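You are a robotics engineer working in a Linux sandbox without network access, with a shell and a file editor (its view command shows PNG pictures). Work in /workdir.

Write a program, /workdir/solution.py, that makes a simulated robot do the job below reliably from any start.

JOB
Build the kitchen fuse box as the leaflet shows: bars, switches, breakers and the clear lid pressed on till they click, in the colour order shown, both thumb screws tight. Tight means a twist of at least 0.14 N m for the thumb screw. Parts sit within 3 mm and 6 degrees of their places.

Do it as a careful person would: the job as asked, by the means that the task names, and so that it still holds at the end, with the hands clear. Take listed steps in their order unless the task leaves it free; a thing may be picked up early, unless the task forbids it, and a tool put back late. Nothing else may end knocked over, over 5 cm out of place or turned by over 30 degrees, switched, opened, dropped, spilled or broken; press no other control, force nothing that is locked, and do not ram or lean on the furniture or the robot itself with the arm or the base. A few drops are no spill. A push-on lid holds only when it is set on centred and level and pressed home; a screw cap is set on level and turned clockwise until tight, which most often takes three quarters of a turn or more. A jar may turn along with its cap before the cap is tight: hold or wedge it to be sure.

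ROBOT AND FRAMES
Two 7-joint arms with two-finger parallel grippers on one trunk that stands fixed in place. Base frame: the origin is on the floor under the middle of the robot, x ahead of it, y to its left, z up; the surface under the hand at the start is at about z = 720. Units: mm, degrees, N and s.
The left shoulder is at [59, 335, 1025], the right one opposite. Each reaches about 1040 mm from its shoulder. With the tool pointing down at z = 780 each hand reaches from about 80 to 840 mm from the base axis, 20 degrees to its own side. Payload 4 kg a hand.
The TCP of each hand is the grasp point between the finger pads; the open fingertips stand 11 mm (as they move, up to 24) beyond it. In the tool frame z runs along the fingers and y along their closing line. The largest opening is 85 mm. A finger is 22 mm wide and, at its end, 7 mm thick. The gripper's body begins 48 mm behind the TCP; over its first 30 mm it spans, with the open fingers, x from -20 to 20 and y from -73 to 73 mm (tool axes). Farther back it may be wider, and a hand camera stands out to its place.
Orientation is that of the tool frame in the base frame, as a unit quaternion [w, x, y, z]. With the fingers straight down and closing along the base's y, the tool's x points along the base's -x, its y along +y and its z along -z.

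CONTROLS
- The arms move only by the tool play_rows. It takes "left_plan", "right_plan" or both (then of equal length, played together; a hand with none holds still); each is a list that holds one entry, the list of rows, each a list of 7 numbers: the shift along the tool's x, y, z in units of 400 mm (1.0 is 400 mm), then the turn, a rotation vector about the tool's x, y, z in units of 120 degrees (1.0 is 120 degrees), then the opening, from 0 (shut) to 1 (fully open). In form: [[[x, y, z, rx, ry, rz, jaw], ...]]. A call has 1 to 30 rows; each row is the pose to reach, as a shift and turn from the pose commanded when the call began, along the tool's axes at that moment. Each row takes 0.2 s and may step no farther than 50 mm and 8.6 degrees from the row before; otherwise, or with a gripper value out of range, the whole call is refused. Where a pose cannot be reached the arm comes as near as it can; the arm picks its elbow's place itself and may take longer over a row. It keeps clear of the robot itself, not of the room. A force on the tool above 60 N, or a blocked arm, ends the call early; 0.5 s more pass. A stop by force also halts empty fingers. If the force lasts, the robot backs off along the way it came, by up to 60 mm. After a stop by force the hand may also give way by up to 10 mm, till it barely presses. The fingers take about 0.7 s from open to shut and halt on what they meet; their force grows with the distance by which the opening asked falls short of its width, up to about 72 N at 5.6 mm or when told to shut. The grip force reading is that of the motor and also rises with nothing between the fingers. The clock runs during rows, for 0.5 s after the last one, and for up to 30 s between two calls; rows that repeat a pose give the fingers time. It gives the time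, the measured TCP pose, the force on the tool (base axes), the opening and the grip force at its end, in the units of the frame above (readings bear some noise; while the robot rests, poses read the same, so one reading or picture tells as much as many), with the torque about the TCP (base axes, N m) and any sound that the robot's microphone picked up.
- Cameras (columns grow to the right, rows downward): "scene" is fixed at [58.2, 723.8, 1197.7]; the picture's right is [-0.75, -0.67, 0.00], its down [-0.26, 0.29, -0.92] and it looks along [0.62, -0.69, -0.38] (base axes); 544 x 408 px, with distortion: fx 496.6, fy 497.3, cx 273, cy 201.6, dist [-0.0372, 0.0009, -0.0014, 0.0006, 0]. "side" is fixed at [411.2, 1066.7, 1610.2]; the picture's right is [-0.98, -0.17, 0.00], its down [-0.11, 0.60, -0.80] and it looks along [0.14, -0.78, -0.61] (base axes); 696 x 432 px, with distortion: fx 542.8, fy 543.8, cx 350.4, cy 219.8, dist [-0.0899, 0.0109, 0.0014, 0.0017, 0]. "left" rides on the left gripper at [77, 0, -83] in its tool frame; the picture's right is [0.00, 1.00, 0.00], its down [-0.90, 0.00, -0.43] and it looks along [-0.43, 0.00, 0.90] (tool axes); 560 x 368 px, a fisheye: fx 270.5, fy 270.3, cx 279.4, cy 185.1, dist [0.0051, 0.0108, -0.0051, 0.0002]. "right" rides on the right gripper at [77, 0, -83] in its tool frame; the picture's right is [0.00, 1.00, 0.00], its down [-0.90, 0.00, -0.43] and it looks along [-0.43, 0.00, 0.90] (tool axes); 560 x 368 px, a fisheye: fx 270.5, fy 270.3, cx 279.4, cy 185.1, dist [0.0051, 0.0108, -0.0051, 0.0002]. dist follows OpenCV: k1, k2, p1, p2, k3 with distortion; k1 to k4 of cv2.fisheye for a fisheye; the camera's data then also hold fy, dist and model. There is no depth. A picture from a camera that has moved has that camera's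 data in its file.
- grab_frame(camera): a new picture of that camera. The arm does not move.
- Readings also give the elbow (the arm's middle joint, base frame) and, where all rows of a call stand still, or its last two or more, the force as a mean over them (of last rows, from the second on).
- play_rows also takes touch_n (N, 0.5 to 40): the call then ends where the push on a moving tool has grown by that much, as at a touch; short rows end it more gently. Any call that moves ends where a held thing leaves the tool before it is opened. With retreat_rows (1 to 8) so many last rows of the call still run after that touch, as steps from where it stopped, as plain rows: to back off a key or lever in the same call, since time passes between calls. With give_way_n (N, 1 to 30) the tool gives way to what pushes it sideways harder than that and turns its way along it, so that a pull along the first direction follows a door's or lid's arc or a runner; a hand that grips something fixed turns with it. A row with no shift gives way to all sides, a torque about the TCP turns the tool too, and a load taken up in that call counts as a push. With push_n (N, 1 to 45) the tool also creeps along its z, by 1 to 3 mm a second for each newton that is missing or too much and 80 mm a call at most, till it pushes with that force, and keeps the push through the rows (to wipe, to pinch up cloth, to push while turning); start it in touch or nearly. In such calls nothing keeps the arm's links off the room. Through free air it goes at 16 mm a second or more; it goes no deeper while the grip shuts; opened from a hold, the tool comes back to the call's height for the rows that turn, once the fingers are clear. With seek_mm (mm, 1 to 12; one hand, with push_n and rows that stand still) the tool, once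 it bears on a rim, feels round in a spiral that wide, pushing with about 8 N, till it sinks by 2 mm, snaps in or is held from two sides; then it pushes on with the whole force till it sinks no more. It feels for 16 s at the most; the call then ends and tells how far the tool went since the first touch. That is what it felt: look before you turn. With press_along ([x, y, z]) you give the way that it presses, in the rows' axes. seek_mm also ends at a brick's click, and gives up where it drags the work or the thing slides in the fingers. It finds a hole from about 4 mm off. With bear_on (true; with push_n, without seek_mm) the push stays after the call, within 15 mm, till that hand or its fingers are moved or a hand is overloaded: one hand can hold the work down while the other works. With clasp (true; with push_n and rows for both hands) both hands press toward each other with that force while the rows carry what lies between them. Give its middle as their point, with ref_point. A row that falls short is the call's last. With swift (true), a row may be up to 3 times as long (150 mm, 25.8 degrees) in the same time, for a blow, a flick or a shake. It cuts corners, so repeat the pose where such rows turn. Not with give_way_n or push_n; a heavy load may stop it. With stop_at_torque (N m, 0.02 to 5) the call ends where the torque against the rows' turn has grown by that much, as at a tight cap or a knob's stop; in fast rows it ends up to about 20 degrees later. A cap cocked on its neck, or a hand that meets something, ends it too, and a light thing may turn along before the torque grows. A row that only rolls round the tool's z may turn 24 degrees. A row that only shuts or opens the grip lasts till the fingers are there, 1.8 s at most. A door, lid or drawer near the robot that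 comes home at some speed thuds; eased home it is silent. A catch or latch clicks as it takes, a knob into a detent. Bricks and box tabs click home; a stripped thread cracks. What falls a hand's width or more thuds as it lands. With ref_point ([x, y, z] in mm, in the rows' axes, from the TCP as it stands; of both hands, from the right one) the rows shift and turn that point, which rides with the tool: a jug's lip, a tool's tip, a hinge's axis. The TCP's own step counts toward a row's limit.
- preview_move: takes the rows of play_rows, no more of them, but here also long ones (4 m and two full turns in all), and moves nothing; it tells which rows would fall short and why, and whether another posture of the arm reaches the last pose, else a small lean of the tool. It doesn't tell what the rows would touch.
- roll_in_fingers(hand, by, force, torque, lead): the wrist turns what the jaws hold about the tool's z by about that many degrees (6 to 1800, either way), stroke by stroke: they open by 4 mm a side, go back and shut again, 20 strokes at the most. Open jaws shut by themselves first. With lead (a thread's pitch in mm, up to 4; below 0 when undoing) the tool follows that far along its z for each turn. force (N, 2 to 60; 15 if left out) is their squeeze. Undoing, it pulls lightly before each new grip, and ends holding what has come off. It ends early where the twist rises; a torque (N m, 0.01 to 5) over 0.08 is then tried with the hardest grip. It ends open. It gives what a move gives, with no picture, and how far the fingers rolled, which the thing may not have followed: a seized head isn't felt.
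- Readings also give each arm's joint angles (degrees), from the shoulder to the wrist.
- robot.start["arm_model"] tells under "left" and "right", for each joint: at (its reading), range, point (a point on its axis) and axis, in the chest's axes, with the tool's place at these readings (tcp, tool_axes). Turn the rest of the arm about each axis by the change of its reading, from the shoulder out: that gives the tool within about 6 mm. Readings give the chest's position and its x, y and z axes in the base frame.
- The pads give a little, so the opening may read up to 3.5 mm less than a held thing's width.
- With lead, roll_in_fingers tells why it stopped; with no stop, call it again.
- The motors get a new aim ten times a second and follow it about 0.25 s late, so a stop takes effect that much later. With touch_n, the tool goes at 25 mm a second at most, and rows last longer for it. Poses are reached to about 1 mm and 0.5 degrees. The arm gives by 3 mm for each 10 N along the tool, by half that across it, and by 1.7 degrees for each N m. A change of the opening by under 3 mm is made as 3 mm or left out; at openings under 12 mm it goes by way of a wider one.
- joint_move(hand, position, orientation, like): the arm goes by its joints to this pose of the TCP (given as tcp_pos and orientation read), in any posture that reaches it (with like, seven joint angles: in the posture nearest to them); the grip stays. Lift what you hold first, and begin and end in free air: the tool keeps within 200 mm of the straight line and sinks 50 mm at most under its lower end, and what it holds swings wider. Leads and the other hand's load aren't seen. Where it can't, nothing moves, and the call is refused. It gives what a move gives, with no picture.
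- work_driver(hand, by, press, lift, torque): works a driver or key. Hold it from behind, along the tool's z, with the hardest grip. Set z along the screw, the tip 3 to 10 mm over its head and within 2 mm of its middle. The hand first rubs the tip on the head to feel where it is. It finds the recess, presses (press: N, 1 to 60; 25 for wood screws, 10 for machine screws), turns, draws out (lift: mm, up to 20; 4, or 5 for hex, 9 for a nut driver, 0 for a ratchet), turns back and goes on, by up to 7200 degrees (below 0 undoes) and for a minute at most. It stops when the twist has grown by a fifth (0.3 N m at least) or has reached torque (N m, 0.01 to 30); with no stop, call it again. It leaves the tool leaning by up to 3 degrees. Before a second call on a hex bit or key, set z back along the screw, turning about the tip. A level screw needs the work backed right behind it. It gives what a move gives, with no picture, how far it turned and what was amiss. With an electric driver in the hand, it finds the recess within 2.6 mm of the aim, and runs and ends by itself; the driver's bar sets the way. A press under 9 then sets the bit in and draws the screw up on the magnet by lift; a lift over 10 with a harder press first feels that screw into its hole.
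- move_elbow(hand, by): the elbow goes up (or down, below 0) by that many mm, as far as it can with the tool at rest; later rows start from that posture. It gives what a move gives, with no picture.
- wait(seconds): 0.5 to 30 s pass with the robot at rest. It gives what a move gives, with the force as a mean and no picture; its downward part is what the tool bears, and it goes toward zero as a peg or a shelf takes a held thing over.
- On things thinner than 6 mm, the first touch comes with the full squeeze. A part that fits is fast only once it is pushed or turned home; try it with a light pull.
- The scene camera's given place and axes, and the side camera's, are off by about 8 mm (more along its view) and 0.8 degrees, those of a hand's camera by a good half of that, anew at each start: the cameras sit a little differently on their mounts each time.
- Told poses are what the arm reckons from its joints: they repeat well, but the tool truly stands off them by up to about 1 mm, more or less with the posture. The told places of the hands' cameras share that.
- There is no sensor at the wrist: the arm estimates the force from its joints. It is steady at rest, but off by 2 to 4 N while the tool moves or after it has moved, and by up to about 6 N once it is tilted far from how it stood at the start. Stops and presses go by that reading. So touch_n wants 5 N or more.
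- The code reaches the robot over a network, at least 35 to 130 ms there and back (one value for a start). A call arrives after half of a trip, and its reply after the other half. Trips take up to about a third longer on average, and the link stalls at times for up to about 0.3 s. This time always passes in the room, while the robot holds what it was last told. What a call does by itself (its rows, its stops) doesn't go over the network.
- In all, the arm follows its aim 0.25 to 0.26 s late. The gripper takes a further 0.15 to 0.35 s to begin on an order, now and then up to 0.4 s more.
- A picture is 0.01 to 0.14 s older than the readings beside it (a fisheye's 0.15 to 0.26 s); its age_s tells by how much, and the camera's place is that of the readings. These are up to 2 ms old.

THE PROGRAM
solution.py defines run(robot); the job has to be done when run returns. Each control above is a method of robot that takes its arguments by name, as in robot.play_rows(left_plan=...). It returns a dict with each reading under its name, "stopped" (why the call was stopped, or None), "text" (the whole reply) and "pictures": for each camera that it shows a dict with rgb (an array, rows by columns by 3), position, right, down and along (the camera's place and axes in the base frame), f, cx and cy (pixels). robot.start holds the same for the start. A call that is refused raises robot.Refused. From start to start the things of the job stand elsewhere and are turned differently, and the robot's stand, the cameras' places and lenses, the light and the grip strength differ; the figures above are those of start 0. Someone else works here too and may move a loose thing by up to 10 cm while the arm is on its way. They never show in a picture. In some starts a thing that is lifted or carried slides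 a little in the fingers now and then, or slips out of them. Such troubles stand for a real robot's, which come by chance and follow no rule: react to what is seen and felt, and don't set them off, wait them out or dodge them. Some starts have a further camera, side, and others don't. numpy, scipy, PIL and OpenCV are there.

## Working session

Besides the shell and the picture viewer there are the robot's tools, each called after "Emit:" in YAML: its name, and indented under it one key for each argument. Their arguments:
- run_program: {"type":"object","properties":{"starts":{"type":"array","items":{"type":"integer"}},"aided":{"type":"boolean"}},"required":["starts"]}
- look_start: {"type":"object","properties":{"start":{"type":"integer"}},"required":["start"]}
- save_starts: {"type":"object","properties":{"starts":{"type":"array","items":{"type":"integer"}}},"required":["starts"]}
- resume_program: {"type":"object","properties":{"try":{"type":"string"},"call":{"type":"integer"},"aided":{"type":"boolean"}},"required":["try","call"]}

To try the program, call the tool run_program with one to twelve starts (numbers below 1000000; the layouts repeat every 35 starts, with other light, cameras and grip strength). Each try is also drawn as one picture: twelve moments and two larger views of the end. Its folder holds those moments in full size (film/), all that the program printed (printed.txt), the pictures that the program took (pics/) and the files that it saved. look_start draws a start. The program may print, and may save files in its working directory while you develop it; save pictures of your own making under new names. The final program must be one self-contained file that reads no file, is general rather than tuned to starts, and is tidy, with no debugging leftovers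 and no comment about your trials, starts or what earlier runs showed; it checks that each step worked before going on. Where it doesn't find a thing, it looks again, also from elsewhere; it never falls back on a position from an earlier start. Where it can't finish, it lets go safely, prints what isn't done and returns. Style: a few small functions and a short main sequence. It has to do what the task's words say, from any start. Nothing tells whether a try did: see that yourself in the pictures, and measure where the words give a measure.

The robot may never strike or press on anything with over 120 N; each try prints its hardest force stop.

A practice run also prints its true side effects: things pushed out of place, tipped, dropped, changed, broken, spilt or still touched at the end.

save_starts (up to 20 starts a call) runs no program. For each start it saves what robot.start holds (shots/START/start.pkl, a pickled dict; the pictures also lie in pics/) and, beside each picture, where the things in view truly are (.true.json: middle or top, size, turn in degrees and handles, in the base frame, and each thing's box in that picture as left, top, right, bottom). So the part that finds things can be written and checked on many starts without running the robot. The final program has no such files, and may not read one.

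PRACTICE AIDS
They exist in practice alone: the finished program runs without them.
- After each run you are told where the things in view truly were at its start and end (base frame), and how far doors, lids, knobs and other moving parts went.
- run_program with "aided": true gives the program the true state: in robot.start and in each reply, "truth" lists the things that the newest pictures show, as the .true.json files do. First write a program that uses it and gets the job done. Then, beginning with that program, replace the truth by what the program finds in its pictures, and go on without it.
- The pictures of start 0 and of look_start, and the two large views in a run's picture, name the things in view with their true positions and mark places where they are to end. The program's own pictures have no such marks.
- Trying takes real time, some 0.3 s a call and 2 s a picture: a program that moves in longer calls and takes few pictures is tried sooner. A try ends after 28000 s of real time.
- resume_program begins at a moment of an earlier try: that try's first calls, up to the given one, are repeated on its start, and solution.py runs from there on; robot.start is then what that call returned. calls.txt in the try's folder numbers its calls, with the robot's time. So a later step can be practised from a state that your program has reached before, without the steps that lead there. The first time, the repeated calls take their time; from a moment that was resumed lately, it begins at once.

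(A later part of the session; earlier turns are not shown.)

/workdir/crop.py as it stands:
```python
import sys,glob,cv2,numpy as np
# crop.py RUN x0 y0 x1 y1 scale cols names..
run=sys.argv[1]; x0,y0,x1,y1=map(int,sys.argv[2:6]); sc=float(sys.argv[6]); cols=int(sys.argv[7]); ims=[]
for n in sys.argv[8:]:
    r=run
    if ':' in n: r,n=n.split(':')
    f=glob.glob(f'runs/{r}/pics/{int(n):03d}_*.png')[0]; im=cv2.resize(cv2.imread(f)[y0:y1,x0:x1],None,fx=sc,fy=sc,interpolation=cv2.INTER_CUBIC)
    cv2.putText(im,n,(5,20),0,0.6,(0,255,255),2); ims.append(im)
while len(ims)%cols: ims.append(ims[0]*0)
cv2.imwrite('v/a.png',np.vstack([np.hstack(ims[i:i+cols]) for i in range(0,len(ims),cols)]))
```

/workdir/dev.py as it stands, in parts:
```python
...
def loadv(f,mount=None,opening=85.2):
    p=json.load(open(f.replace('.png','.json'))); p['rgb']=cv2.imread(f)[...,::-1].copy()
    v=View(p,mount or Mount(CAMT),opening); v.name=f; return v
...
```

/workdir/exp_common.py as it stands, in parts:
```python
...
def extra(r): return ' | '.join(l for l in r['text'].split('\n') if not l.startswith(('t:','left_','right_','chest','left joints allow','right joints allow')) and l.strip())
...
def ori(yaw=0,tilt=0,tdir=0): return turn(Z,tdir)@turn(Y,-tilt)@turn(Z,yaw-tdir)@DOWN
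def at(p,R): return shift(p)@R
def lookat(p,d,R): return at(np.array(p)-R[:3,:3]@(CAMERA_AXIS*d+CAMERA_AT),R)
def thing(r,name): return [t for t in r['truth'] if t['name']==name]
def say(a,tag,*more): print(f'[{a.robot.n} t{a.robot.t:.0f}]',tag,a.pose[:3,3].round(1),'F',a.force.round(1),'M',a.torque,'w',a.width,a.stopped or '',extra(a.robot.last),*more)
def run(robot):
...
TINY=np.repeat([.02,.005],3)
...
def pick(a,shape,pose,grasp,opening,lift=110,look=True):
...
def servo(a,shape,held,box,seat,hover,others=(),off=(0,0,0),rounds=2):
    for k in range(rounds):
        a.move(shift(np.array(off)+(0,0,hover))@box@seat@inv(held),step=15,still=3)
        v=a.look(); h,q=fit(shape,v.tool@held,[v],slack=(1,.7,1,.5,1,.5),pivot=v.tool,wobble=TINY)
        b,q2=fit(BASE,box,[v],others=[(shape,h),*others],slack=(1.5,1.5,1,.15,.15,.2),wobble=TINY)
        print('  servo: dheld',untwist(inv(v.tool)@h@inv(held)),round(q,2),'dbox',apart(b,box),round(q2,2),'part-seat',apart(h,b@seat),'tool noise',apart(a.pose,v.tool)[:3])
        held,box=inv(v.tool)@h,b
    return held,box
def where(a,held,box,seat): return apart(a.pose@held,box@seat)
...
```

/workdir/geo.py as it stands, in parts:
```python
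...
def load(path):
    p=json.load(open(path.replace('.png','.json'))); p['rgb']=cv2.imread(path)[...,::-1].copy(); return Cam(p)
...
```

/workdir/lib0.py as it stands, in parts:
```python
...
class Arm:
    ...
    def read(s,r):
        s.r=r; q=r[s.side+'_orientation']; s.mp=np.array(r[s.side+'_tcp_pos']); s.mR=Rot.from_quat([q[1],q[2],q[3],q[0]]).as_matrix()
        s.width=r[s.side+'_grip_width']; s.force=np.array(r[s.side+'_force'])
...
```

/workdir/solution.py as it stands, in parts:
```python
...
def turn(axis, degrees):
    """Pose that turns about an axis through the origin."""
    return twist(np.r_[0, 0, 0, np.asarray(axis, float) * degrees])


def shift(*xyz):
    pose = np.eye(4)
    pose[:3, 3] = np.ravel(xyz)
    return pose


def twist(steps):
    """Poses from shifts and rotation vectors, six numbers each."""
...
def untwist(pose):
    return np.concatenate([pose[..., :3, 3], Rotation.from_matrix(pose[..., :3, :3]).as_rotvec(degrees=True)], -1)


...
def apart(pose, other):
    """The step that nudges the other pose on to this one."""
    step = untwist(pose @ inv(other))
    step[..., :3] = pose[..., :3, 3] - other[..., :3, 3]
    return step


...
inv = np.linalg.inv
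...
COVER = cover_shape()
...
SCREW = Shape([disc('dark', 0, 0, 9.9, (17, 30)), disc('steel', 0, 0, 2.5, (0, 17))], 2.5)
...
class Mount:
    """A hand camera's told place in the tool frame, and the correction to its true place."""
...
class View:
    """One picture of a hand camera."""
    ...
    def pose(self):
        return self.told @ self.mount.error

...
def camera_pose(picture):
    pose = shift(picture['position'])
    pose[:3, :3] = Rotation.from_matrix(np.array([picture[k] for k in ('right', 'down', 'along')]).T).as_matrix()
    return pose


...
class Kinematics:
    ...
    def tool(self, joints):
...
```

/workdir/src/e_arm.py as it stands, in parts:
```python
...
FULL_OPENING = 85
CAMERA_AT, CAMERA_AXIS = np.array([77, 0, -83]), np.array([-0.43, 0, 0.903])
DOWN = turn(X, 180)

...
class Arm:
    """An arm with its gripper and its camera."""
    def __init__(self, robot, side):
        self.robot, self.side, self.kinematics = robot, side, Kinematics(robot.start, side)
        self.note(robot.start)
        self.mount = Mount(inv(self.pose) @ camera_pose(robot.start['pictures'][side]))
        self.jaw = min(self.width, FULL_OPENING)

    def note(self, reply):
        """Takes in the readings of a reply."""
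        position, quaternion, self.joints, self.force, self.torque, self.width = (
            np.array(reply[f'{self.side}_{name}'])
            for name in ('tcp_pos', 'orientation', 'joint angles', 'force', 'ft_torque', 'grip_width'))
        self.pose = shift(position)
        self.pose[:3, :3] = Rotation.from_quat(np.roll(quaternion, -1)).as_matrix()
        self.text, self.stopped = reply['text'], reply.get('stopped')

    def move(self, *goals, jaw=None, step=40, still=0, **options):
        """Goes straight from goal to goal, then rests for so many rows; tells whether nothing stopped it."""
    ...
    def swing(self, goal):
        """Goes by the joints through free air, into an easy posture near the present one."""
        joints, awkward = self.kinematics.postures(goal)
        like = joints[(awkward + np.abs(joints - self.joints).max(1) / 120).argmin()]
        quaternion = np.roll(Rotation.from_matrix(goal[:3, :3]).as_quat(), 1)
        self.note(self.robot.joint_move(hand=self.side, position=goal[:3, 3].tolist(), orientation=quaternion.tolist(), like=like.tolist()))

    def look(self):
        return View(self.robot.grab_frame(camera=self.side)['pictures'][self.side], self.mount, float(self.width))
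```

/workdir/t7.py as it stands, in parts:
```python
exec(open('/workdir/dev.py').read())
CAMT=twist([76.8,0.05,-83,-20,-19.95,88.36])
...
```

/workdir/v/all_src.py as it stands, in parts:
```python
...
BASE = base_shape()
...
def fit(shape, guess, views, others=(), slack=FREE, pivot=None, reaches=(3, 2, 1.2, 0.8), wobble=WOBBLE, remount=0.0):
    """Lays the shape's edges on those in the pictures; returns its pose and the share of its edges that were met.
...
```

View /workdir/v/a.png

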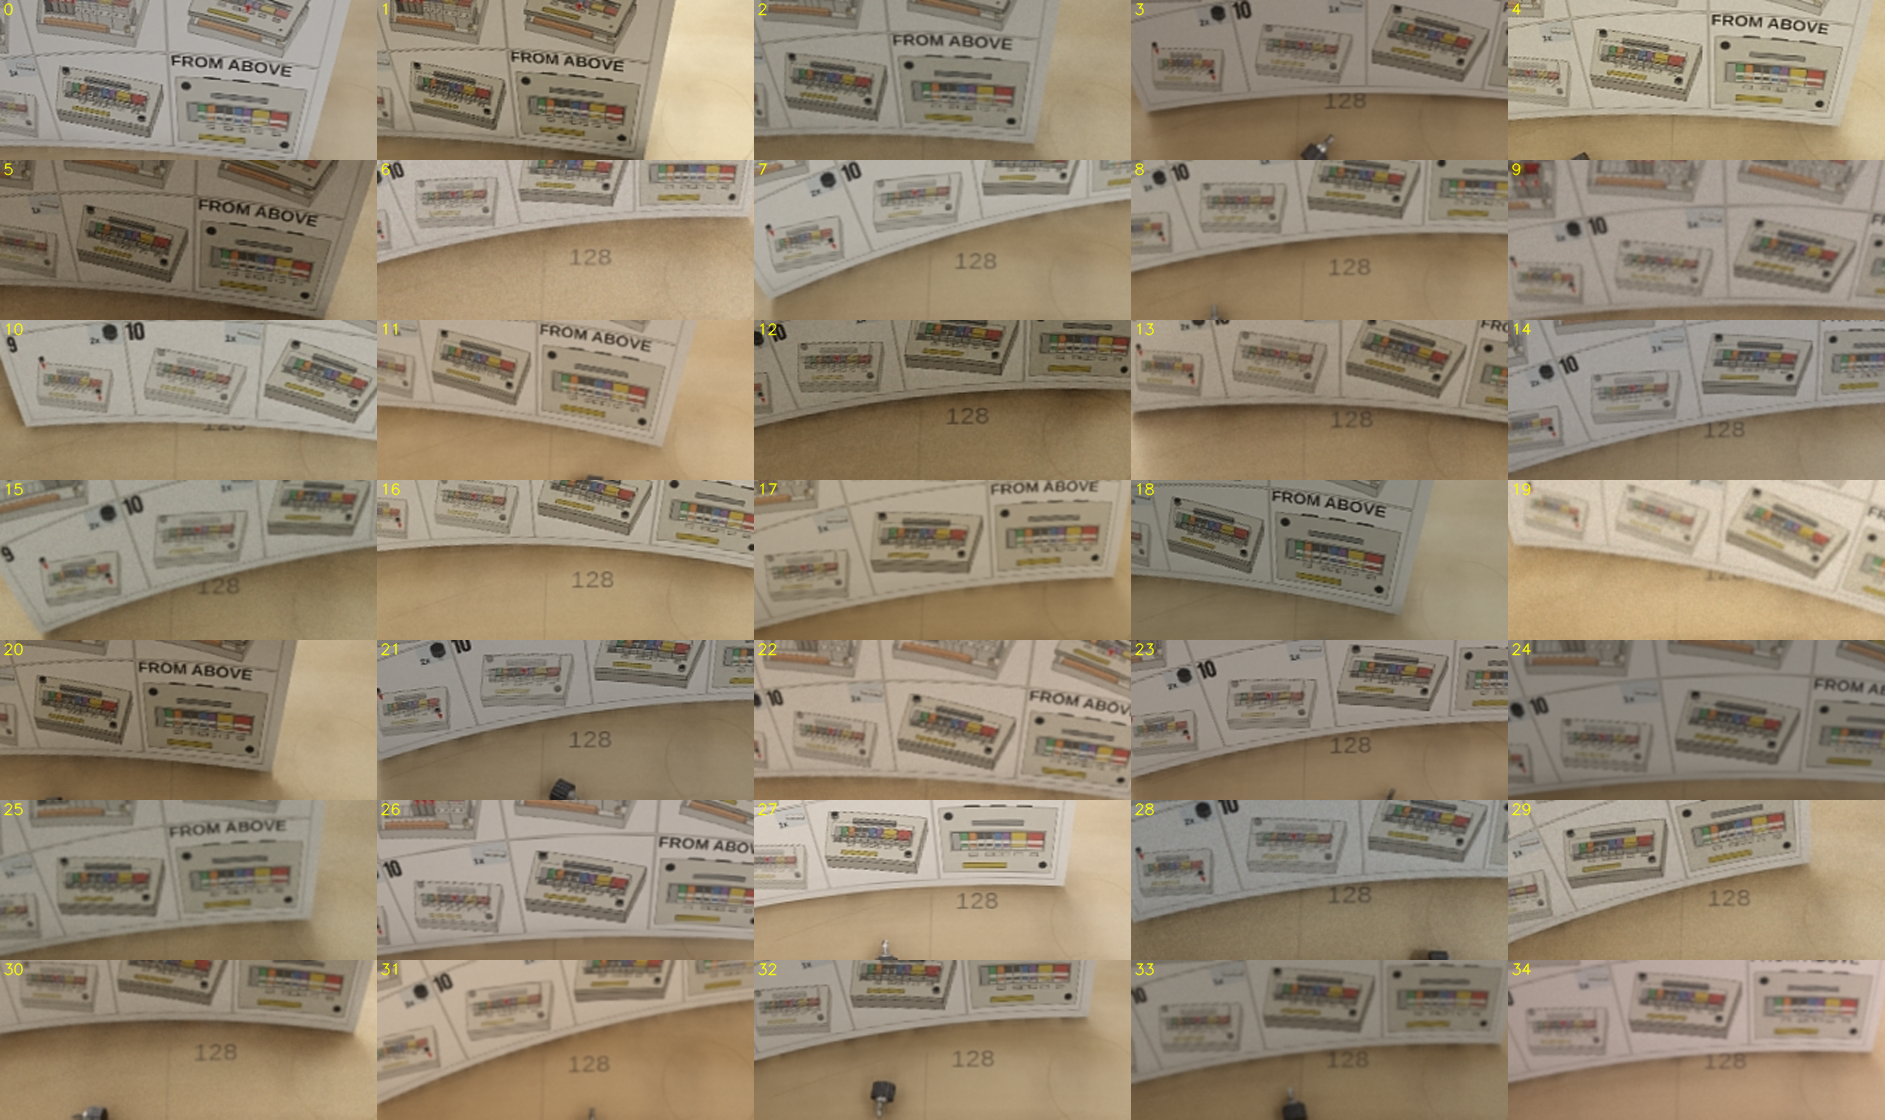

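```bash
cd /workdir; sed -n 52,62p runs/013_start1/calls.txt | cut -c1-150; python3 - <<'EOF'
s=open('src/e_arm.py').read()
s=s.replace("""CAMERA_AT, CAMERA_AXIS = np.array([77, 0, -83]), np.array([-0.43, 0, 0.903])
""","""CAMERA = shift(77, 0, -83) @ turn(Y, -25.5) @ turn(Z, 90)
""")
s=s.replace("""        self.note(robot.start)
        self.mount = Mount(inv(self.pose) @ camera_pose(robot.start['pictures'][side]))
        self.jaw = min(self.width, FULL_OPENING)
""","""        self.bias, self.mount = np.zeros(3), Mount(CAMERA)
        self.note(robot.start)
        self.jaw = min(self.width, FULL_OPENING)
        self.view(robot.start)
""")
s=s.replace("self.pose = shift(position)","self.pose = shift(position - self.bias)").replace("position=goal[:3, 3].tolist()","position=(goal[:3, 3] + self.bias).tolist()")
s=s[:s.index("    def look(self)")]+'''    def view(self, reply):
        """The reply's picture; its camera place shows by how much the position readings are off."""
        view = View(reply['pictures'][self.side], self.mount, float(self.width))
        self.bias = self.bias + self.pose[:3, 3] - view.tool[:3, 3]
        self.pose[:3, 3] = view.tool[:3, 3]
        return view

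    def look(self):
        return self.view(self.robot.grab_frame(camera=self.side))
'''
open('src/e_arm.py','w').write(s)
s=open('exp_common.py').read()
s=s.replace("(CAMERA_AXIS*d+CAMERA_AT)","(CAMERA[:3,2]*d+CAMERA[:3,3])").replace("a.stopped or '',extra(a.robot.last)","extra(a.robot.last)[:150].replace('the commanded pose now','')")
open('exp_common.py','w').write(s)
exec(open('dev.py').read()); print(untwist(CAMERA))
EOF
cat > e3.py <<'EOF'
def experiment(robot):
    robot.start.setdefault('pictures',{})
    st=pickle.load(open('/workdir/shots/1/start.pkl','rb')); now=dict(robot.start)
    for k in ('arm_model','chest position','chest axes'): now[k]=st[k]
    r=robot.wait(seconds=.5); now.update({k:v for k,v in r.items() if k!='pictures'}); now['pictures']={k:robot.grab_frame(camera=k)['pictures'][k] for k in('left','right')}; robot.start=now
    L,R=Arm(robot,'left'),Arm(robot,'right'); y0=110; a=L
    L.mount.error=twist([-0.17,0.08,-4.28,0.11,-0.11,0.37]); box=shift(707,110,732); c=(COVER,box@shift(0,0,40))
    way=-17; G=lambda yaw,lean=30:turn(Z,yaw)@at((3,0,22.2),ori(0,lean))@shift(0,0,-24.3)
    seat=shift(64,105,40+18.8-17+2.3)
    held=pick(a,SCREW,shift(553,y0-85,733),G(-10),36); seat=seat@turn(Z,way+55+10); a.swing(shift(0,0,70)@box@seat@inv(held))
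    held,b=servo(a,SCREW,held,box,seat,22,[c])
    a.move(b@seat@inv(held),step=3,touch_n=6); say(a,'touch',where(a,held,b,seat)); a.move(still=2); a.look()
    a.move(still=8,push_n=5,press_along=(a.pose[:3,:3].T@-Z).tolist()); say(a,'push',where(a,held,b,seat))
    base=a.pose@held; base=shift(base[:3,3]); print(base[:3,3]); z=0
    mz=lambda:round(float(a.torque@a.pose[:3,2]),3)
    tight=0
    for k in range(26):
        P=lambda ang:shift(0,0,z-.8*ang/360)@base@G(way+55-ang)
        a.move(P(16),still=0); m0=mz()
        ok=a.move(*[P(x) for x in np.linspace(16,110,13)[1:]],stop_at_torque=.2); 
        ang=-untwist(a.pose@inv(P(0)))[5]; say(a,f'stroke{k}',m0,mz(),round(ang)); z-=.8*ang/360
        if not ok:
            tight+=1; a.move(still=2); say(a,' rest',mz())
            if tight>=2 and k>15: break
        a.move(jaw=30,still=1)
        if k%6==5: a.look()
        back=np.linspace(ang,0,int(ang/7.5)+2)[1:]; a.move(*[shift(0,0,z)@base@G(way+55-x) for x in back]); a.move(jaw=17.5)
    a.move(jaw=32,still=1); a.move(shift(0,0,30)@a.pose,still=2); a.look()
    T=base@at((0,0,41+z),ori(way,0)); a.move(shift(0,0,25)@T,T,step=10,still=2); say(a,'upright',apart(a.pose,T)); a.look()
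    for tq in (.14,.2,.3,.45,.7,1.0):
        a.note(robot.roll_in_fingers(hand='left',by=90,force=40,torque=tq,lead=.8)); say(a,f'roll{tq}')
        if 'crack' in a.text: break
    a.move(jaw=36,still=1); a.move(shift(0,0,60)@a.pose,still=2); a.look()
EOF
cat src/*.py exp_common.py e3.py > solution.py
```

```text
52 117.3 s play_rows
53 117.3 s grab_frame
54 119.3 s play_rows
55 120.7 s play_rows
56 122.2 s play_rows
57 122.3 s grab_frame
58 123.5 s play_rows
59 128.9 s joint_move
60 131.6 s joint_move
61 133.2 s play_rows
62 133.2 s grab_frame
[ 77.     0.   -83.   -20.   -20.    88.38]
```

Emit:
resume_program:
  try: "013_start1"
  call: 59
  aided: true

```text
start 1: the program ran to its end; ended at 401 s after 114 calls; force stops 0; side effects: none; picture: runs/014_start1/film.png
truly, at the start (base frame, mm): cable grommet middle [524.0, 231.0, 746.0], turned -123.0 degrees; cable grommet middle [540.0, 146.0, 746.0], turned -90.0 degrees; cable grommet middle [540.0, 82.0, 746.0], turned -90.0 degrees; busbar middle [592.0, 130.0, 743.0], turned -90.0 degrees; fuse box cover middle [707.0, 393.0, 749.0], turned -90.0 degrees; blue neutral bar middle [503.0, -131.0, 734.0], turned 86.0 degrees; green earth bar middle [519.0, -199.0, 738.0], turned -170.0 degrees; main switch middle [755.0, -75.0, 770.0], turned -90.0 degrees; earth leakage switch middle [653.0, -200.0, 770.0], turned -90.0 degrees; purple breaker middle [755.0, -265.0, 770.0], turned -90.0 degrees; blue breaker middle [653.0, -65.0, 770.0], turned -90.0 degrees; black breaker middle [755.0, -175.0, 770.0], turned -90.0 degrees; black breaker middle [653.0, -135.0, 770.0], turned -90.0 degrees; orange breaker middle [653.0, -265.0, 770.0], turned -90.0 degrees; green breaker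 middle [755.0, -130.0, 770.0], turned -90.0 degrees; blank module middle [755.0, -220.0, 765.0], turned -90.0 degrees
truly, at the end (base frame, mm): cable grommet middle [524.0, 231.0, 746.0], turned -123.0 degrees; cable grommet middle [540.0, 146.0, 746.0], turned -90.0 degrees; cable grommet middle [540.0, 82.0, 746.0], turned -90.0 degrees; busbar middle [592.0, 130.0, 743.0], turned -90.0 degrees; fuse box cover middle [707.0, 110.0, 789.0], turned -90.0 degrees; blue neutral bar middle [503.0, -131.0, 734.0], turned 86.0 degrees; green earth bar middle [517.0, -199.0, 738.0], turned -170.0 degrees; main switch middle [755.0, -75.0, 770.0], turned -90.0 degrees; earth leakage switch middle [653.0, -200.0, 770.0], turned -90.0 degrees; purple breaker middle [755.0, -265.0, 770.0], turned -90.0 degrees; blue breaker middle [653.0, -65.0, 770.0], turned -90.0 degrees; black breaker middle [755.0, -175.0, 770.0], turned -90.0 degrees; black breaker middle [653.0, -135.0, 770.0], turned -90.0 degrees; orange breaker middle [653.0, -265.0, 770.0], turned -90.0 degrees; green breaker middle [755.0, -130.0, 770.0], turned -90.0 degrees; blank module middle [755.0, -220.0, 765.0], turned -90.0 degrees
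2.6] M [ 0.07 -0.2   0.19] w 18.0  -0.067 -0.057 110
[74 t256] stroke11 [768.9 224.5 831.2] F [0.6 1.3 1.9] M [ 0.14 -0.01  0.14] w 18.0  0.05 -0.094 110
[79 t264] stroke12 [761.2 215.2 829.9] F [-2.2 -0.7  1.2] M [ 0.29 -0.16  0.31] w 18.0 stopped in row 4 (left hand): the torque grew by the amount asked; the commanded pose is now the measured one 0.029 -0.119 43
[80 t265]  rest [761.2 215.2 829.9] F [-2.9 -1.   0.4] M [ 0.27 -0.15  0.29] w 18.0  -0.112
[84 t272] stroke13 [763.2 215.7 835.1] F [-1.9  0.3 -0.1] M [-0.09 -0.29  0.04] w 18.0 stopped in row 10 (left hand): the held thing left the tool; the commanded pose is now the measured one 0.097 0.033 82
[85 t273]  rest [763.8 217.  834.7] F [-1.4 -0.3 -0.6] M [-0.02 -0.25  0.03] w 18.0  0.053
[89 t280] stroke14 [762.1 214.4 830.4] F [-2.5 -1.6 -0.2] M [ 0.24 -0.16  0.14] w 18.4 stopped in row 4 (left hand): the torque grew by the amount asked; the commanded pose is now the measured one 0.17 0.0 38
[90 t281]  rest [762.1 214.4 830.4] F [-2.6 -1.8 -0.5] M [ 0.23 -0.17  0.13] w 18.4  0.004
[94 t286] stroke15 [762.6 211.5 830.6] F [-1.4 -1.2  2.3] M [ 0.12 -0.04  0.07] w 18.0 stopped in row 1 (left hand): the held thing left the tool; the commanded pose is now the measured one -0.03 -0.009 20
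[95 t287]  rest [762.6 211.5 830.6] F [-1.1 -0.9  1.7] M [ 0.12 -0.03  0.09] w 18.0  -0.025
[99 t295] stroke16 [766.9 221.2 834.4] F [-0.2 -1.1  2.2] M [0.2  0.15 0.1 ] w 17.3 stopped in row 12 (left hand): the held thing left the tool; the commanded pose is now the measured one -0.01 -0.128 110
[100 t296]  rest [767.7 222.2 833.5] F [-0.1 -1.2  1.3] M [0.25 0.04 0.18] w 17.3  -0.136
[104 t302] upright [771.5 214.1 826.6] F [-0.9 -2.   1. ] M [ 0.35 -0.1   0.02] w 32.0  [ 0.16 -0.31 -0.59 -0.13 -0.1   0.09]
[106 t309] roll0.14 [772.  214.5 827. ] F [-2.  -1.1  0.4] M [ 0.15 -0.27 -0.09] w 29.2 fingers rolled: 90.0 | strokes: 2
[107 t324] roll0.2 [772.1 213.9 827. ] F [ 0.  -0.4  2.2] M [0.   0.   0.03] w 29.9 fingers rolled: 90.0 | strokes: 2
[108 t339] roll0.3 [772.4 213.9 827.2] F [-2.3 -2.1  0.4] M [ 0.25 -0.35 -0.07] w 28.8 fingers rolled: 90.0 | strokes: 2
[109 t362] roll0.45 [772.4 213.6 827. ] F [-0.6 -1.2  1.9] M [ 0.16 -0.01  0.01] w 29.2 fingers rolled: 90.0 | strokes: 2
[110 t376] roll0.7 [772.1 213.6 826.9] F [-0.6 -0.3  1.1] M [ 0.05 -0.1  -0.07] w 29.9 fingers rolled: 90.0 | strokes: 2
[111 t398] roll1.0 [772.6 213.7 826.3] F [-2.  -1.3  0.8] M [ 0.15 -0.32 -0.07] w 29.2 fingers rolled: 90.0 | strokes: 2
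```

```bash
cd /workdir; cut -c1-200 runs/014_start1/printed.txt | head -42; ls runs/014_start1/pics | tr '\n' ' '
```

```text
  refit [552.1   24.62 732.92  -0.     0.02   0.07] 0.61
[10 t142] shut [543.5  26.2 776.1] F [-1.1 -0.4 -1.7] M [-0.08 -0.19  0.13] w 19.4 
  inhand vs grasp [-0.56  0.09  1.24 -0.06 -0.37 -0.03] 0.51
  servo: dheld [-0.34  0.02  0.35 -0.02 -0.18 -0.01] 0.51 dbox [ 0.09  0.   -0.02  0.    0.    0.  ] 0.65 part-seat [-1.01 -0.05 22.32 -0.3   0.34  0.1 ] tool noise [0. 0. 0.]
  servo: dheld [-0.24 -0.08  0.44  0.01 -0.19 -0.  ] 0.58 dbox [-0.01  0.    0.   -0.   -0.   -0.  ] 0.63 part-seat [ 0.48  0.26 20.95 -0.08  0.11  0.11] tool noise [0. 0. 0.]
[19 t153] touch [764.3 209.4 834.8] F [-1.7 -0.8  1.4] M [ 0.09 -0.09 -0.01] w 19.4 stopped in row 6 (left hand): the force on the tool changed by as much as was asked;  lies on the row's line, as far
[22 t156] push [764.4 209.1 834.5] F [-2.5 -0.7  5.2] M [ 0.12 -0.05  0.02] w 19.4  [ 0.25 -0.64 12.97 -0.07 -0.    0.09]
[771.33 214.36 789.05]
[24 t161] stroke0 [768.5 224.  831.5] F [-1.4 -1.  -0.1] M [-0.06 -0.18  0.16] w 19.4  0.013 -0.06 110
[28 t170] stroke1 [762.1 215.4 831.8] F [-2.1 -1.3  0. ] M [ 0.05 -0.15  0.11] w 17.3 stopped in row 5 (left hand): the torque grew by the amount asked; the commanded pose is now the measured one 0.11
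[29 t171]  rest [762.2 215.3 831.9] F [-2.3 -1.1 -0.6] M [ 0.07 -0.14  0.13] w 17.3  -0.069
[33 t179] stroke2 [769.1 224.5 831.2] F [-2.3  1.   2.6] M [-0.03 -0.11  0.13] w 17.6  0.026 -0.066 110
[37 t186] stroke3 [762.3 215.6 831.6] F [-1.6 -0.7 -0.8] M [ 0.1  -0.28  0.16] w 17.6 stopped in row 5 (left hand): the torque grew by the amount asked; the commanded pose is now the measured one -0.0
[38 t187]  rest [762.3 215.5 831.7] F [-1.7 -0.6 -1.2] M [ 0.08 -0.28  0.16] w 17.6  -0.078
[42 t193] stroke4 [761.3 214.9 831.2] F [-2.8 -1.3 -0.3] M [ 0.27 -0.27  0.14] w 17.6 stopped in row 5 (left hand): the torque grew by the amount asked; the commanded pose is now the measured one 0.11
[43 t194]  rest [761.4 214.7 831.3] F [-2.5 -1.2 -0.9] M [ 0.28 -0.29  0.14] w 17.6  0.023
[47 t202] stroke5 [768.6 223.8 832. ] F [-0.9  1.9  2.8] M [ 0.11 -0.18  0.17] w 17.6  0.039 -0.046 110
[52 t211] stroke6 [769.5 223.9 831.4] F [-1.1  1.1  3. ] M [ 0.03 -0.23  0.24] w 18.0  -0.026 -0.094 110
[56 t219] stroke7 [763.7 219.5 831.4] F [-2.  -0.4  0.6] M [ 0.16 -0.31  0.21] w 18.0 stopped in row 8 (left hand): the torque grew by the amount asked; the commanded pose is now the measured one 0.08
[57 t220]  rest [763.7 219.6 831.4] F [-2.2 -0.5  0.3] M [ 0.17 -0.3   0.22] w 18.0  -0.042
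[61 t230] stroke8 [768.5 224.3 831.8] F [-1.1  2.2  2.1] M [-0.05 -0.27  0.24] w 18.0  0.075 -0.088 110
[65 t237] stroke9 [762.1 215.8 830.6] F [-2.1 -1.9  0.4] M [ 0.2  -0.2   0.18] w 18.0 stopped in row 5 (left hand): the torque grew by the amount asked; the commanded pose is now the measured one 0.04
[66 t238]  rest [762.2 215.7 830.6] F [-2.2 -1.6  0.5] M [ 0.2  -0.17  0.18] w 18.0  -0.046
[70 t246] stroke10 [769.3 224.4 831.3] F [-0.1  1.1  2.6] M [ 0.07 -0.2   0.19] w 18.0  -0.067 -0.057 110
[74 t256] stroke11 [768.9 224.5 831.2] F [0.6 1.3 1.9] M [ 0.14 -0.01  0.14] w 18.0  0.05 -0.094 110
[79 t264] stroke12 [761.2 215.2 829.9] F [-2.2 -0.7  1.2] M [ 0.29 -0.16  0.31] w 18.0 stopped in row 4 (left hand): the torque grew by the amount asked; the commanded pose is now the measured one 0.0
[80 t265]  rest [761.2 215.2 829.9] F [-2.9 -1.   0.4] M [ 0.27 -0.15  0.29] w 18.0  -0.112
[84 t272] stroke13 [763.2 215.7 835.1] F [-1.9  0.3 -0.1] M [-0.09 -0.29  0.04] w 18.0 stopped in row 10 (left hand): the held thing left the tool; the commanded pose is now the measured one 0.097 0.0
[85 t273]  rest [763.8 217.  834.7] F [-1.4 -0.3 -0.6] M [-0.02 -0.25  0.03] w 18.0  0.053
[89 t280] stroke14 [762.1 214.4 830.4] F [-2.5 -1.6 -0.2] M [ 0.24 -0.16  0.14] w 18.4 stopped in row 4 (left hand): the torque grew by the amount asked; the commanded pose is now the measured one 0.1
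[90 t281]  rest [762.1 214.4 830.4] F [-2.6 -1.8 -0.5] M [ 0.23 -0.17  0.13] w 18.4  0.004
[94 t286] stroke15 [762.6 211.5 830.6] F [-1.4 -1.2  2.3] M [ 0.12 -0.04  0.07] w 18.0 stopped in row 1 (left hand): the held thing left the tool; the commanded pose is now the measured one -0.03 -0.0
[95 t287]  rest [762.6 211.5 830.6] F [-1.1 -0.9  1.7] M [ 0.12 -0.03  0.09] w 18.0  -0.025
[99 t295] stroke16 [766.9 221.2 834.4] F [-0.2 -1.1  2.2] M [0.2  0.15 0.1 ] w 17.3 stopped in row 12 (left hand): the held thing left the tool; the commanded pose is now the measured one -0.01 -0.128
[100 t296]  rest [767.7 222.2 833.5] F [-0.1 -1.2  1.3] M [0.25 0.04 0.18] w 17.3  -0.136
[104 t302] upright [771.5 214.1 826.6] F [-0.9 -2.   1. ] M [ 0.35 -0.1   0.02] w 32.0  [ 0.16 -0.31 -0.59 -0.13 -0.1   0.09]
[106 t309] roll0.14 [772.  214.5 827. ] F [-2.  -1.1  0.4] M [ 0.15 -0.27 -0.09] w 29.2 fingers rolled: 90.0 | strokes: 2
[107 t324] roll0.2 [772.1 213.9 827. ] F [ 0.  -0.4  2.2] M [0.   0.   0.03] w 29.9 fingers rolled: 90.0 | strokes: 2
[108 t339] roll0.3 [772.4 213.9 827.2] F [-2.3 -2.1  0.4] M [ 0.25 -0.35 -0.07] w 28.8 fingers rolled: 90.0 | strokes: 2
[109 t362] roll0.45 [772.4 213.6 827. ] F [-0.6 -1.2  1.9] M [ 0.16 -0.01  0.01] w 29.2 fingers rolled: 90.0 | strokes: 2
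[110 t376] roll0.7 [772.1 213.6 826.9] F [-0.6 -0.3  1.1] M [ 0.05 -0.1  -0.07] w 29.9 fingers rolled: 90.0 | strokes: 2
[111 t398] roll1.0 [772.6 213.7 826.3] F [-2.  -1.3  0.8] M [ 0.15 -0.32 -0.07] w 29.2 fingers rolled: 90.0 | strokes: 2
080_left.json 080_left.png 082_right.json 082_right.png 086_left.json 086_left.png 094_left.json 094_left.png 097_left.json 097_left.png 099_left.json 099_left.png 103_left.json 103_left.png 136_left.json 136_left.png 167_left.json 167_left.png 196_left.json 196_left.png 198_left.json 198_left.png 211_left.json 211_left.png 
```

```bash
cd /workdir; python3 crop.py 014_start1 200 110 360 290 2.3 5 86 94 97 99 103 136 167 196 198 211; python3 - <<'EOF'
exec(open('/workdir/dev.py').read())
M=Mount(CAMERA); M.error=twist([-0.17,0.08,-4.28,0.11,-0.11,0.37])
box=shift(707,110,732); TINY=np.repeat([.02,.005],3); ims=[]
for n,op in ((99,20),(103,20),(136,29),(167,29),(196,32),(198,32),(211,36)):
    v=loadv(f'runs/014_start1/pics/{n:03d}_left.png',M,op)
    c,q=fit(COVER,box@shift(0,0,40),[v],others=[(BASE,box)],slack=(2,2,1,.2,.2,.5),wobble=TINY)
    best=max((fit(SCREW,c@shift(64,105,1.8+h),[v],others=[(COVER,c)],slack=(.5,.5,3,3,3,.01) if n>99 else (2,2,3,.5,.5,.01),wobble=TINY) for h in (0,3,6,9,12,15,24)),key=lambda r:r[1])
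    print(n,untwist(c),round(q,2),untwist(inv(c@shift(64,105,1.8))@best[0]),round(best[1],2))
EOF
```

```text
99 [708.51 107.96 772.35   0.02  -0.    -0.12] 0.68 [-1.34  2.33 17.9  -0.09 -0.02  0.  ] 0.8
103 [708.2  107.78 772.15   0.01   0.    -0.13] 0.7 [-0.21  0.26 11.07 -3.22 -2.9  -0.  ] 0.62
136 [708.42 110.78 773.38   0.06   0.2    0.16] 0.55 [ 0.01  0.13 -0.01 -0.64 -0.42  0.  ] 0.73
167 [708.36 110.76 773.44   0.04   0.25   0.17] 0.55 [-0.05  0.07  1.19 -0.46 -0.42  0.  ] 0.67
196 [707.78 110.22 773.5    0.04   0.22   0.2 ] 0.56 [ 0.02  0.08 -1.23 -0.19 -0.3   0.  ] 0.89
198 [708.46 108.42 773.24   0.02   0.08   0.26] 0.46 [-0.2   0.12  4.6  -0.15 -1.22  0.  ] 0.69
211 [707.74 108.85 772.73  -0.02  -0.04   0.21] 0.59 [ 0.23  0.06  3.22 -0.48  1.86  0.  ] 0.75
```

View /workdir/v/a.png

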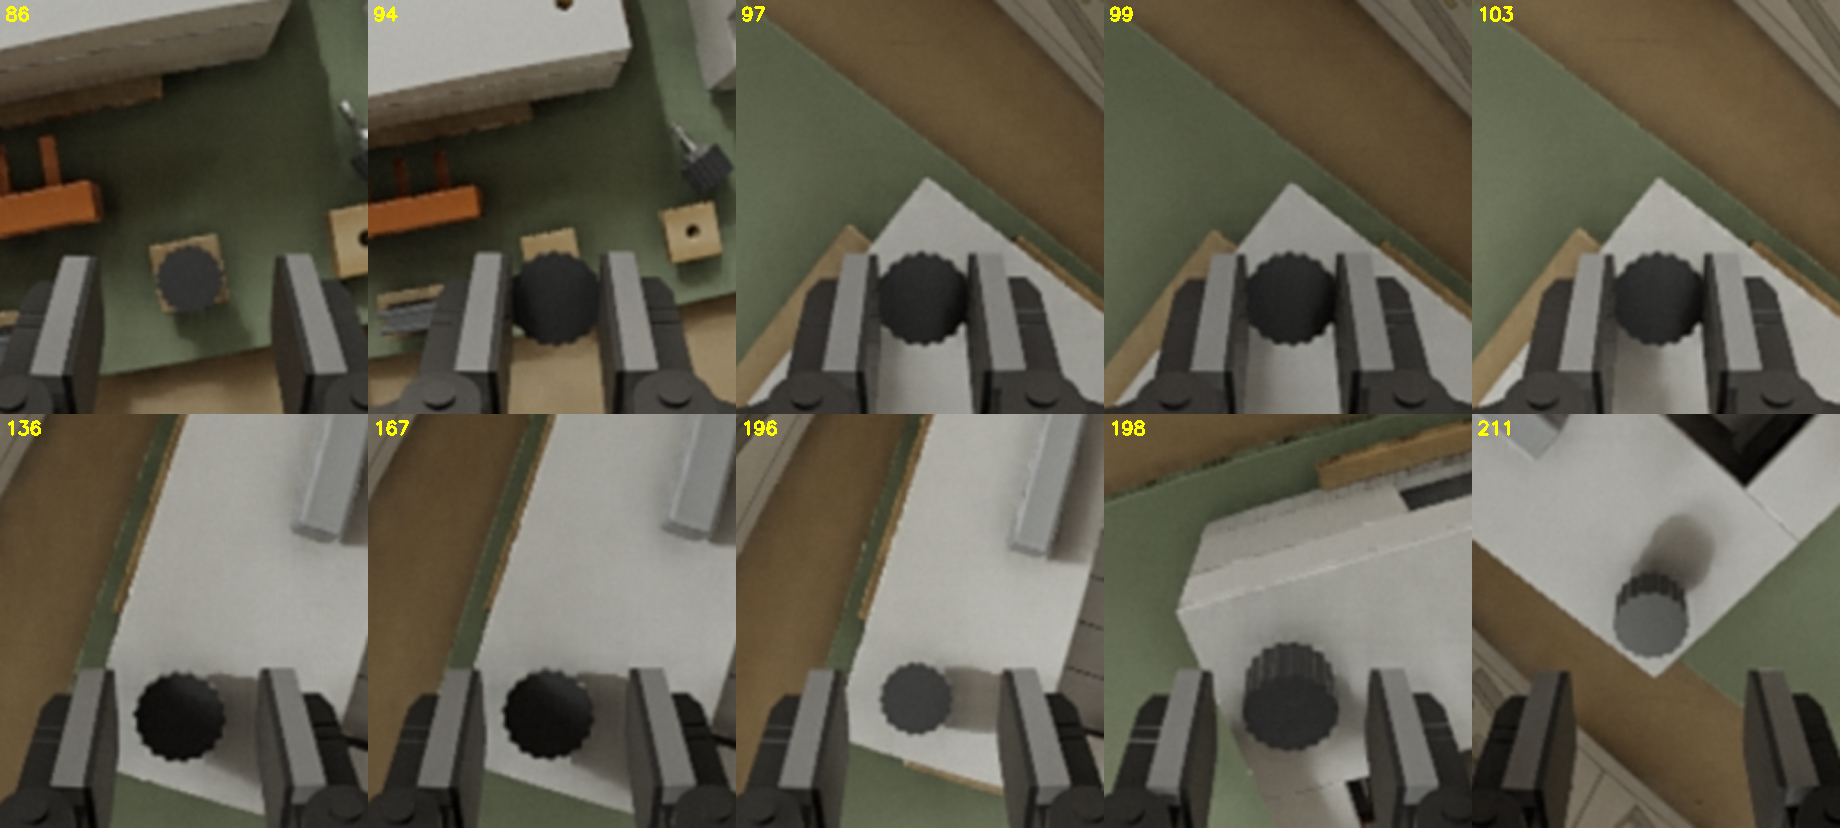

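```bash
cd /workdir; tail -3 runs/014_start1/calls.txt; python3 - <<'EOF'
s=open('e3.py').read()
s=s[:s.index("    seat=shift(64,105")]+'''    base=shift(771.5,214.2,732+40+18.8-17+2.6); z=0
    mz=lambda:round(float(a.torque@a.pose[:3,2]),3)
    P=lambda ang:base@G(way+55-ang)
    a.swing(shift(0,0,60)@P(0)); a.move(shift(0,0,20)@P(0),jaw=30); a.move(P(0),step=4,still=1); tight=0
    for k in range(9):
        a.move(jaw=18.6); g=robot.last['left_grasp_force']; ms=[]
        for part in np.linspace(0,110,15)[1:].reshape(2,7):
            a.move(*[P(x) for x in part],still=1); ms.append(mz())
        say(a,f'stroke{k}',g,ms)
        a.move(jaw=30,still=1)
        tight+=ms[1]<-.22
        if tight==2: break
        a.move(*[P(x) for x in np.linspace(110,0,15)[1:]])
    a.move(shift(0,0,30)@a.pose,still=2); a.look()
    T=base@at((0,0,43),ori(way,0)); a.move(shift(0,0,25)@T,T,step=10,still=2); say(a,'upright',apart(a.pose,T)); a.look()
    for tq in (.14,.2,.3,.45,.6,.8,1.0,1.3):
        a.note(robot.roll_in_fingers(hand='left',by=90,force=40,torque=tq,lead=.8)); say(a,f'roll{tq}')
        if 'crack' in a.text: break
    a.move(jaw=36,still=1); a.move(shift(0,0,40)@a.pose,still=2); a.look()
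'''
open('e4.py','w').write(s)
EOF
cat src/*.py exp_common.py e4.py > solution.py
```

```text
171 398.9 s play_rows
172 400.7 s play_rows
173 400.8 s grab_frame
```

Emit:
resume_program:
  try: "014_start1"
  call: 173

```text
start 1: the program ran to its end; ended at 506 s after 57 calls; force stops 0; side effects: none; picture: runs/015_start1/film.png
truly, at the start (base frame, mm): cable grommet middle [524.0, 231.0, 746.0], turned -123.0 degrees; cable grommet middle [540.0, 146.0, 746.0], turned -90.0 degrees; cable grommet middle [540.0, 82.0, 746.0], turned -90.0 degrees; busbar middle [592.0, 130.0, 743.0], turned -90.0 degrees; fuse box cover middle [707.0, 393.0, 749.0], turned -90.0 degrees; blue neutral bar middle [503.0, -131.0, 734.0], turned 86.0 degrees; green earth bar middle [519.0, -199.0, 738.0], turned -170.0 degrees; main switch middle [755.0, -75.0, 770.0], turned -90.0 degrees; earth leakage switch middle [653.0, -200.0, 770.0], turned -90.0 degrees; purple breaker middle [755.0, -265.0, 770.0], turned -90.0 degrees; blue breaker middle [653.0, -65.0, 770.0], turned -90.0 degrees; black breaker middle [755.0, -175.0, 770.0], turned -90.0 degrees; black breaker middle [653.0, -135.0, 770.0], turned -90.0 degrees; orange breaker middle [653.0, -265.0, 770.0], turned -90.0 degrees; green breaker middle [755.0, -130.0, 770.0], turned -90.0 degrees; blank module middle [755.0, -220.0, 765.0], turned -90.0 degrees
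truly, at the end (base frame, mm): cable grommet middle [524.0, 231.0, 746.0], turned -123.0 degrees; cable grommet middle [540.0, 146.0, 746.0], turned -90.0 degrees; cable grommet middle [540.0, 82.0, 746.0], turned -90.0 degrees; busbar middle [592.0, 130.0, 743.0], turned -90.0 degrees; fuse box cover middle [706.0, 110.0, 789.0], turned -90.0 degrees; blue neutral bar middle [503.0, -131.0, 734.0], turned 86.0 degrees; green earth bar middle [517.0, -199.0, 737.0], turned -171.0 degrees; main switch middle [755.0, -75.0, 770.0], turned -90.0 degrees; earth leakage switch middle [653.0, -200.0, 770.0], turned -90.0 degrees; purple breaker middle [755.0, -265.0, 770.0], turned -90.0 degrees; blue breaker middle [653.0, -65.0, 770.0], turned -90.0 degrees; black breaker middle [755.0, -175.0, 770.0], turned -90.0 degrees; black breaker middle [653.0, -135.0, 770.0], turned -90.0 degrees; orange breaker middle [653.0, -265.0, 770.0], turned -90.0 degrees; green breaker middle [755.0, -130.0, 770.0], turned -90.0 degrees; blank module middle [755.0, -220.0, 765.0], turned -90.0 degrees
approached as far as the arm can: row 5 (row 5: joint 7 at its end (1 is at the shoulder); short by 1.0 mm and 8.0 degrees) 0.1 [-0.082, -0.096]
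[32 t468] stroke6 [764.9 220.8 820.4] F [-0.1 -0.1  1.5] M [ 0.24 -0.26  0.2 ] w 19.4 left hand out of reach, approached as far as the arm can: row 4 (row 4: joint 7 at its end (1 is at the shoulder); short by 2.0 mm and 8.0 degrees) 0.0 [0.033, 0.002]
[36 t475] stroke7 [764.6 220.3 819.3] F [-0.6  1.3 -1.4] M [ 0.08 -0.03  0.17] w 20.2 left hand out of reach, approached as far as the arm can: row 4 (row 4: joint 7 at its end (1 is at the shoulder); short by 1.0 mm and 8.0 degrees) 0.1 [0.003, -0.108]
[40 t482] stroke8 [764.7 220.1 820.1] F [ 0.3 -0.6  2.8] M [-0.06 -0.23  0.08] w 19.4 left hand out of reach, approached as far as the arm can: row 4 (row 4: joint 7 at its end (1 is at the shoulder); short by 1.0 mm and 8.0 degrees) 0.1 [0.047, -0.017]
[45 t487] upright [769.2 215.  840.1] F [-0.7 -1.   0. ] M [ 0.12 -0.13  0.  ] w 30.2 left hand out of reach, approached as far as the arm can: row 6 (row 6: joint 7 at its end (1 is at the shoulder); short by 4.0 mm and 1.0 degrees) [-2.33  0.83 20.73 -0.7  -0.82 -0.02]
[47 t490] roll0.14 [769.  214.8 840.2] F [-0.4 -1.2  0.1] M [ 0.15 -0.08  0.  ] w 0.0 fingers rolled: 0.0 | strokes: 0 | stopped: the jaws are shut, and hold nothing
[48 t492] roll0.2 [769.  214.8 840.2] F [-0.4 -1.2  0.1] M [ 0.16 -0.1  -0.02] w 0.0 fingers rolled: 0.0 | strokes: 0 | stopped: the jaws are shut, and hold nothing
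[49 t494] roll0.3 [769.  214.8 840.2] F [-0.4 -1.3  0.3] M [ 0.16 -0.09 -0.01] w 0.0 fingers rolled: 0.0 | strokes: 0 | stopped: the jaws are shut, and hold nothing
[50 t496] roll0.45 [769.  214.8 840.2] F [-0.4 -1.3  0.3] M [ 0.16 -0.1  -0.01] w 0.0 fingers rolled: 0.0 | strokes: 0 | stopped: the jaws are shut, and hold nothing
[51 t498] roll0.6 [769.  214.8 840.2] F [-0.4 -1.3  0.2] M [ 0.16 -0.1   0.  ] w 0.0 fingers rolled: 0.0 | strokes: 0 | stopped: the jaws are shut, and hold nothing
[52 t500] roll0.8 [769.  214.8 840.2] F [-0.3 -1.3  0.2] M [ 0.16 -0.09  0.  ] w 0.0 fingers rolled: 0.0 | strokes: 0 | stopped: the jaws are shut, and hold nothing
[53 t502] roll1.0 [769.  214.8 840.2] F [-0.5 -1.3  0.2] M [ 0.15 -0.1   0.  ] w 0.0 fingers rolled: 0.0 | strokes: 0 | stopped: the jaws are shut, and hold nothing
[54 t504] roll1.3 [769.  214.8 840.2] F [-0.5 -1.3  0.1] M [ 0.15 -0.11  0.  ] w 0.0 fingers rolled: 0.0 | strokes: 0 | stopped: the jaws are shut, and hold nothing
```

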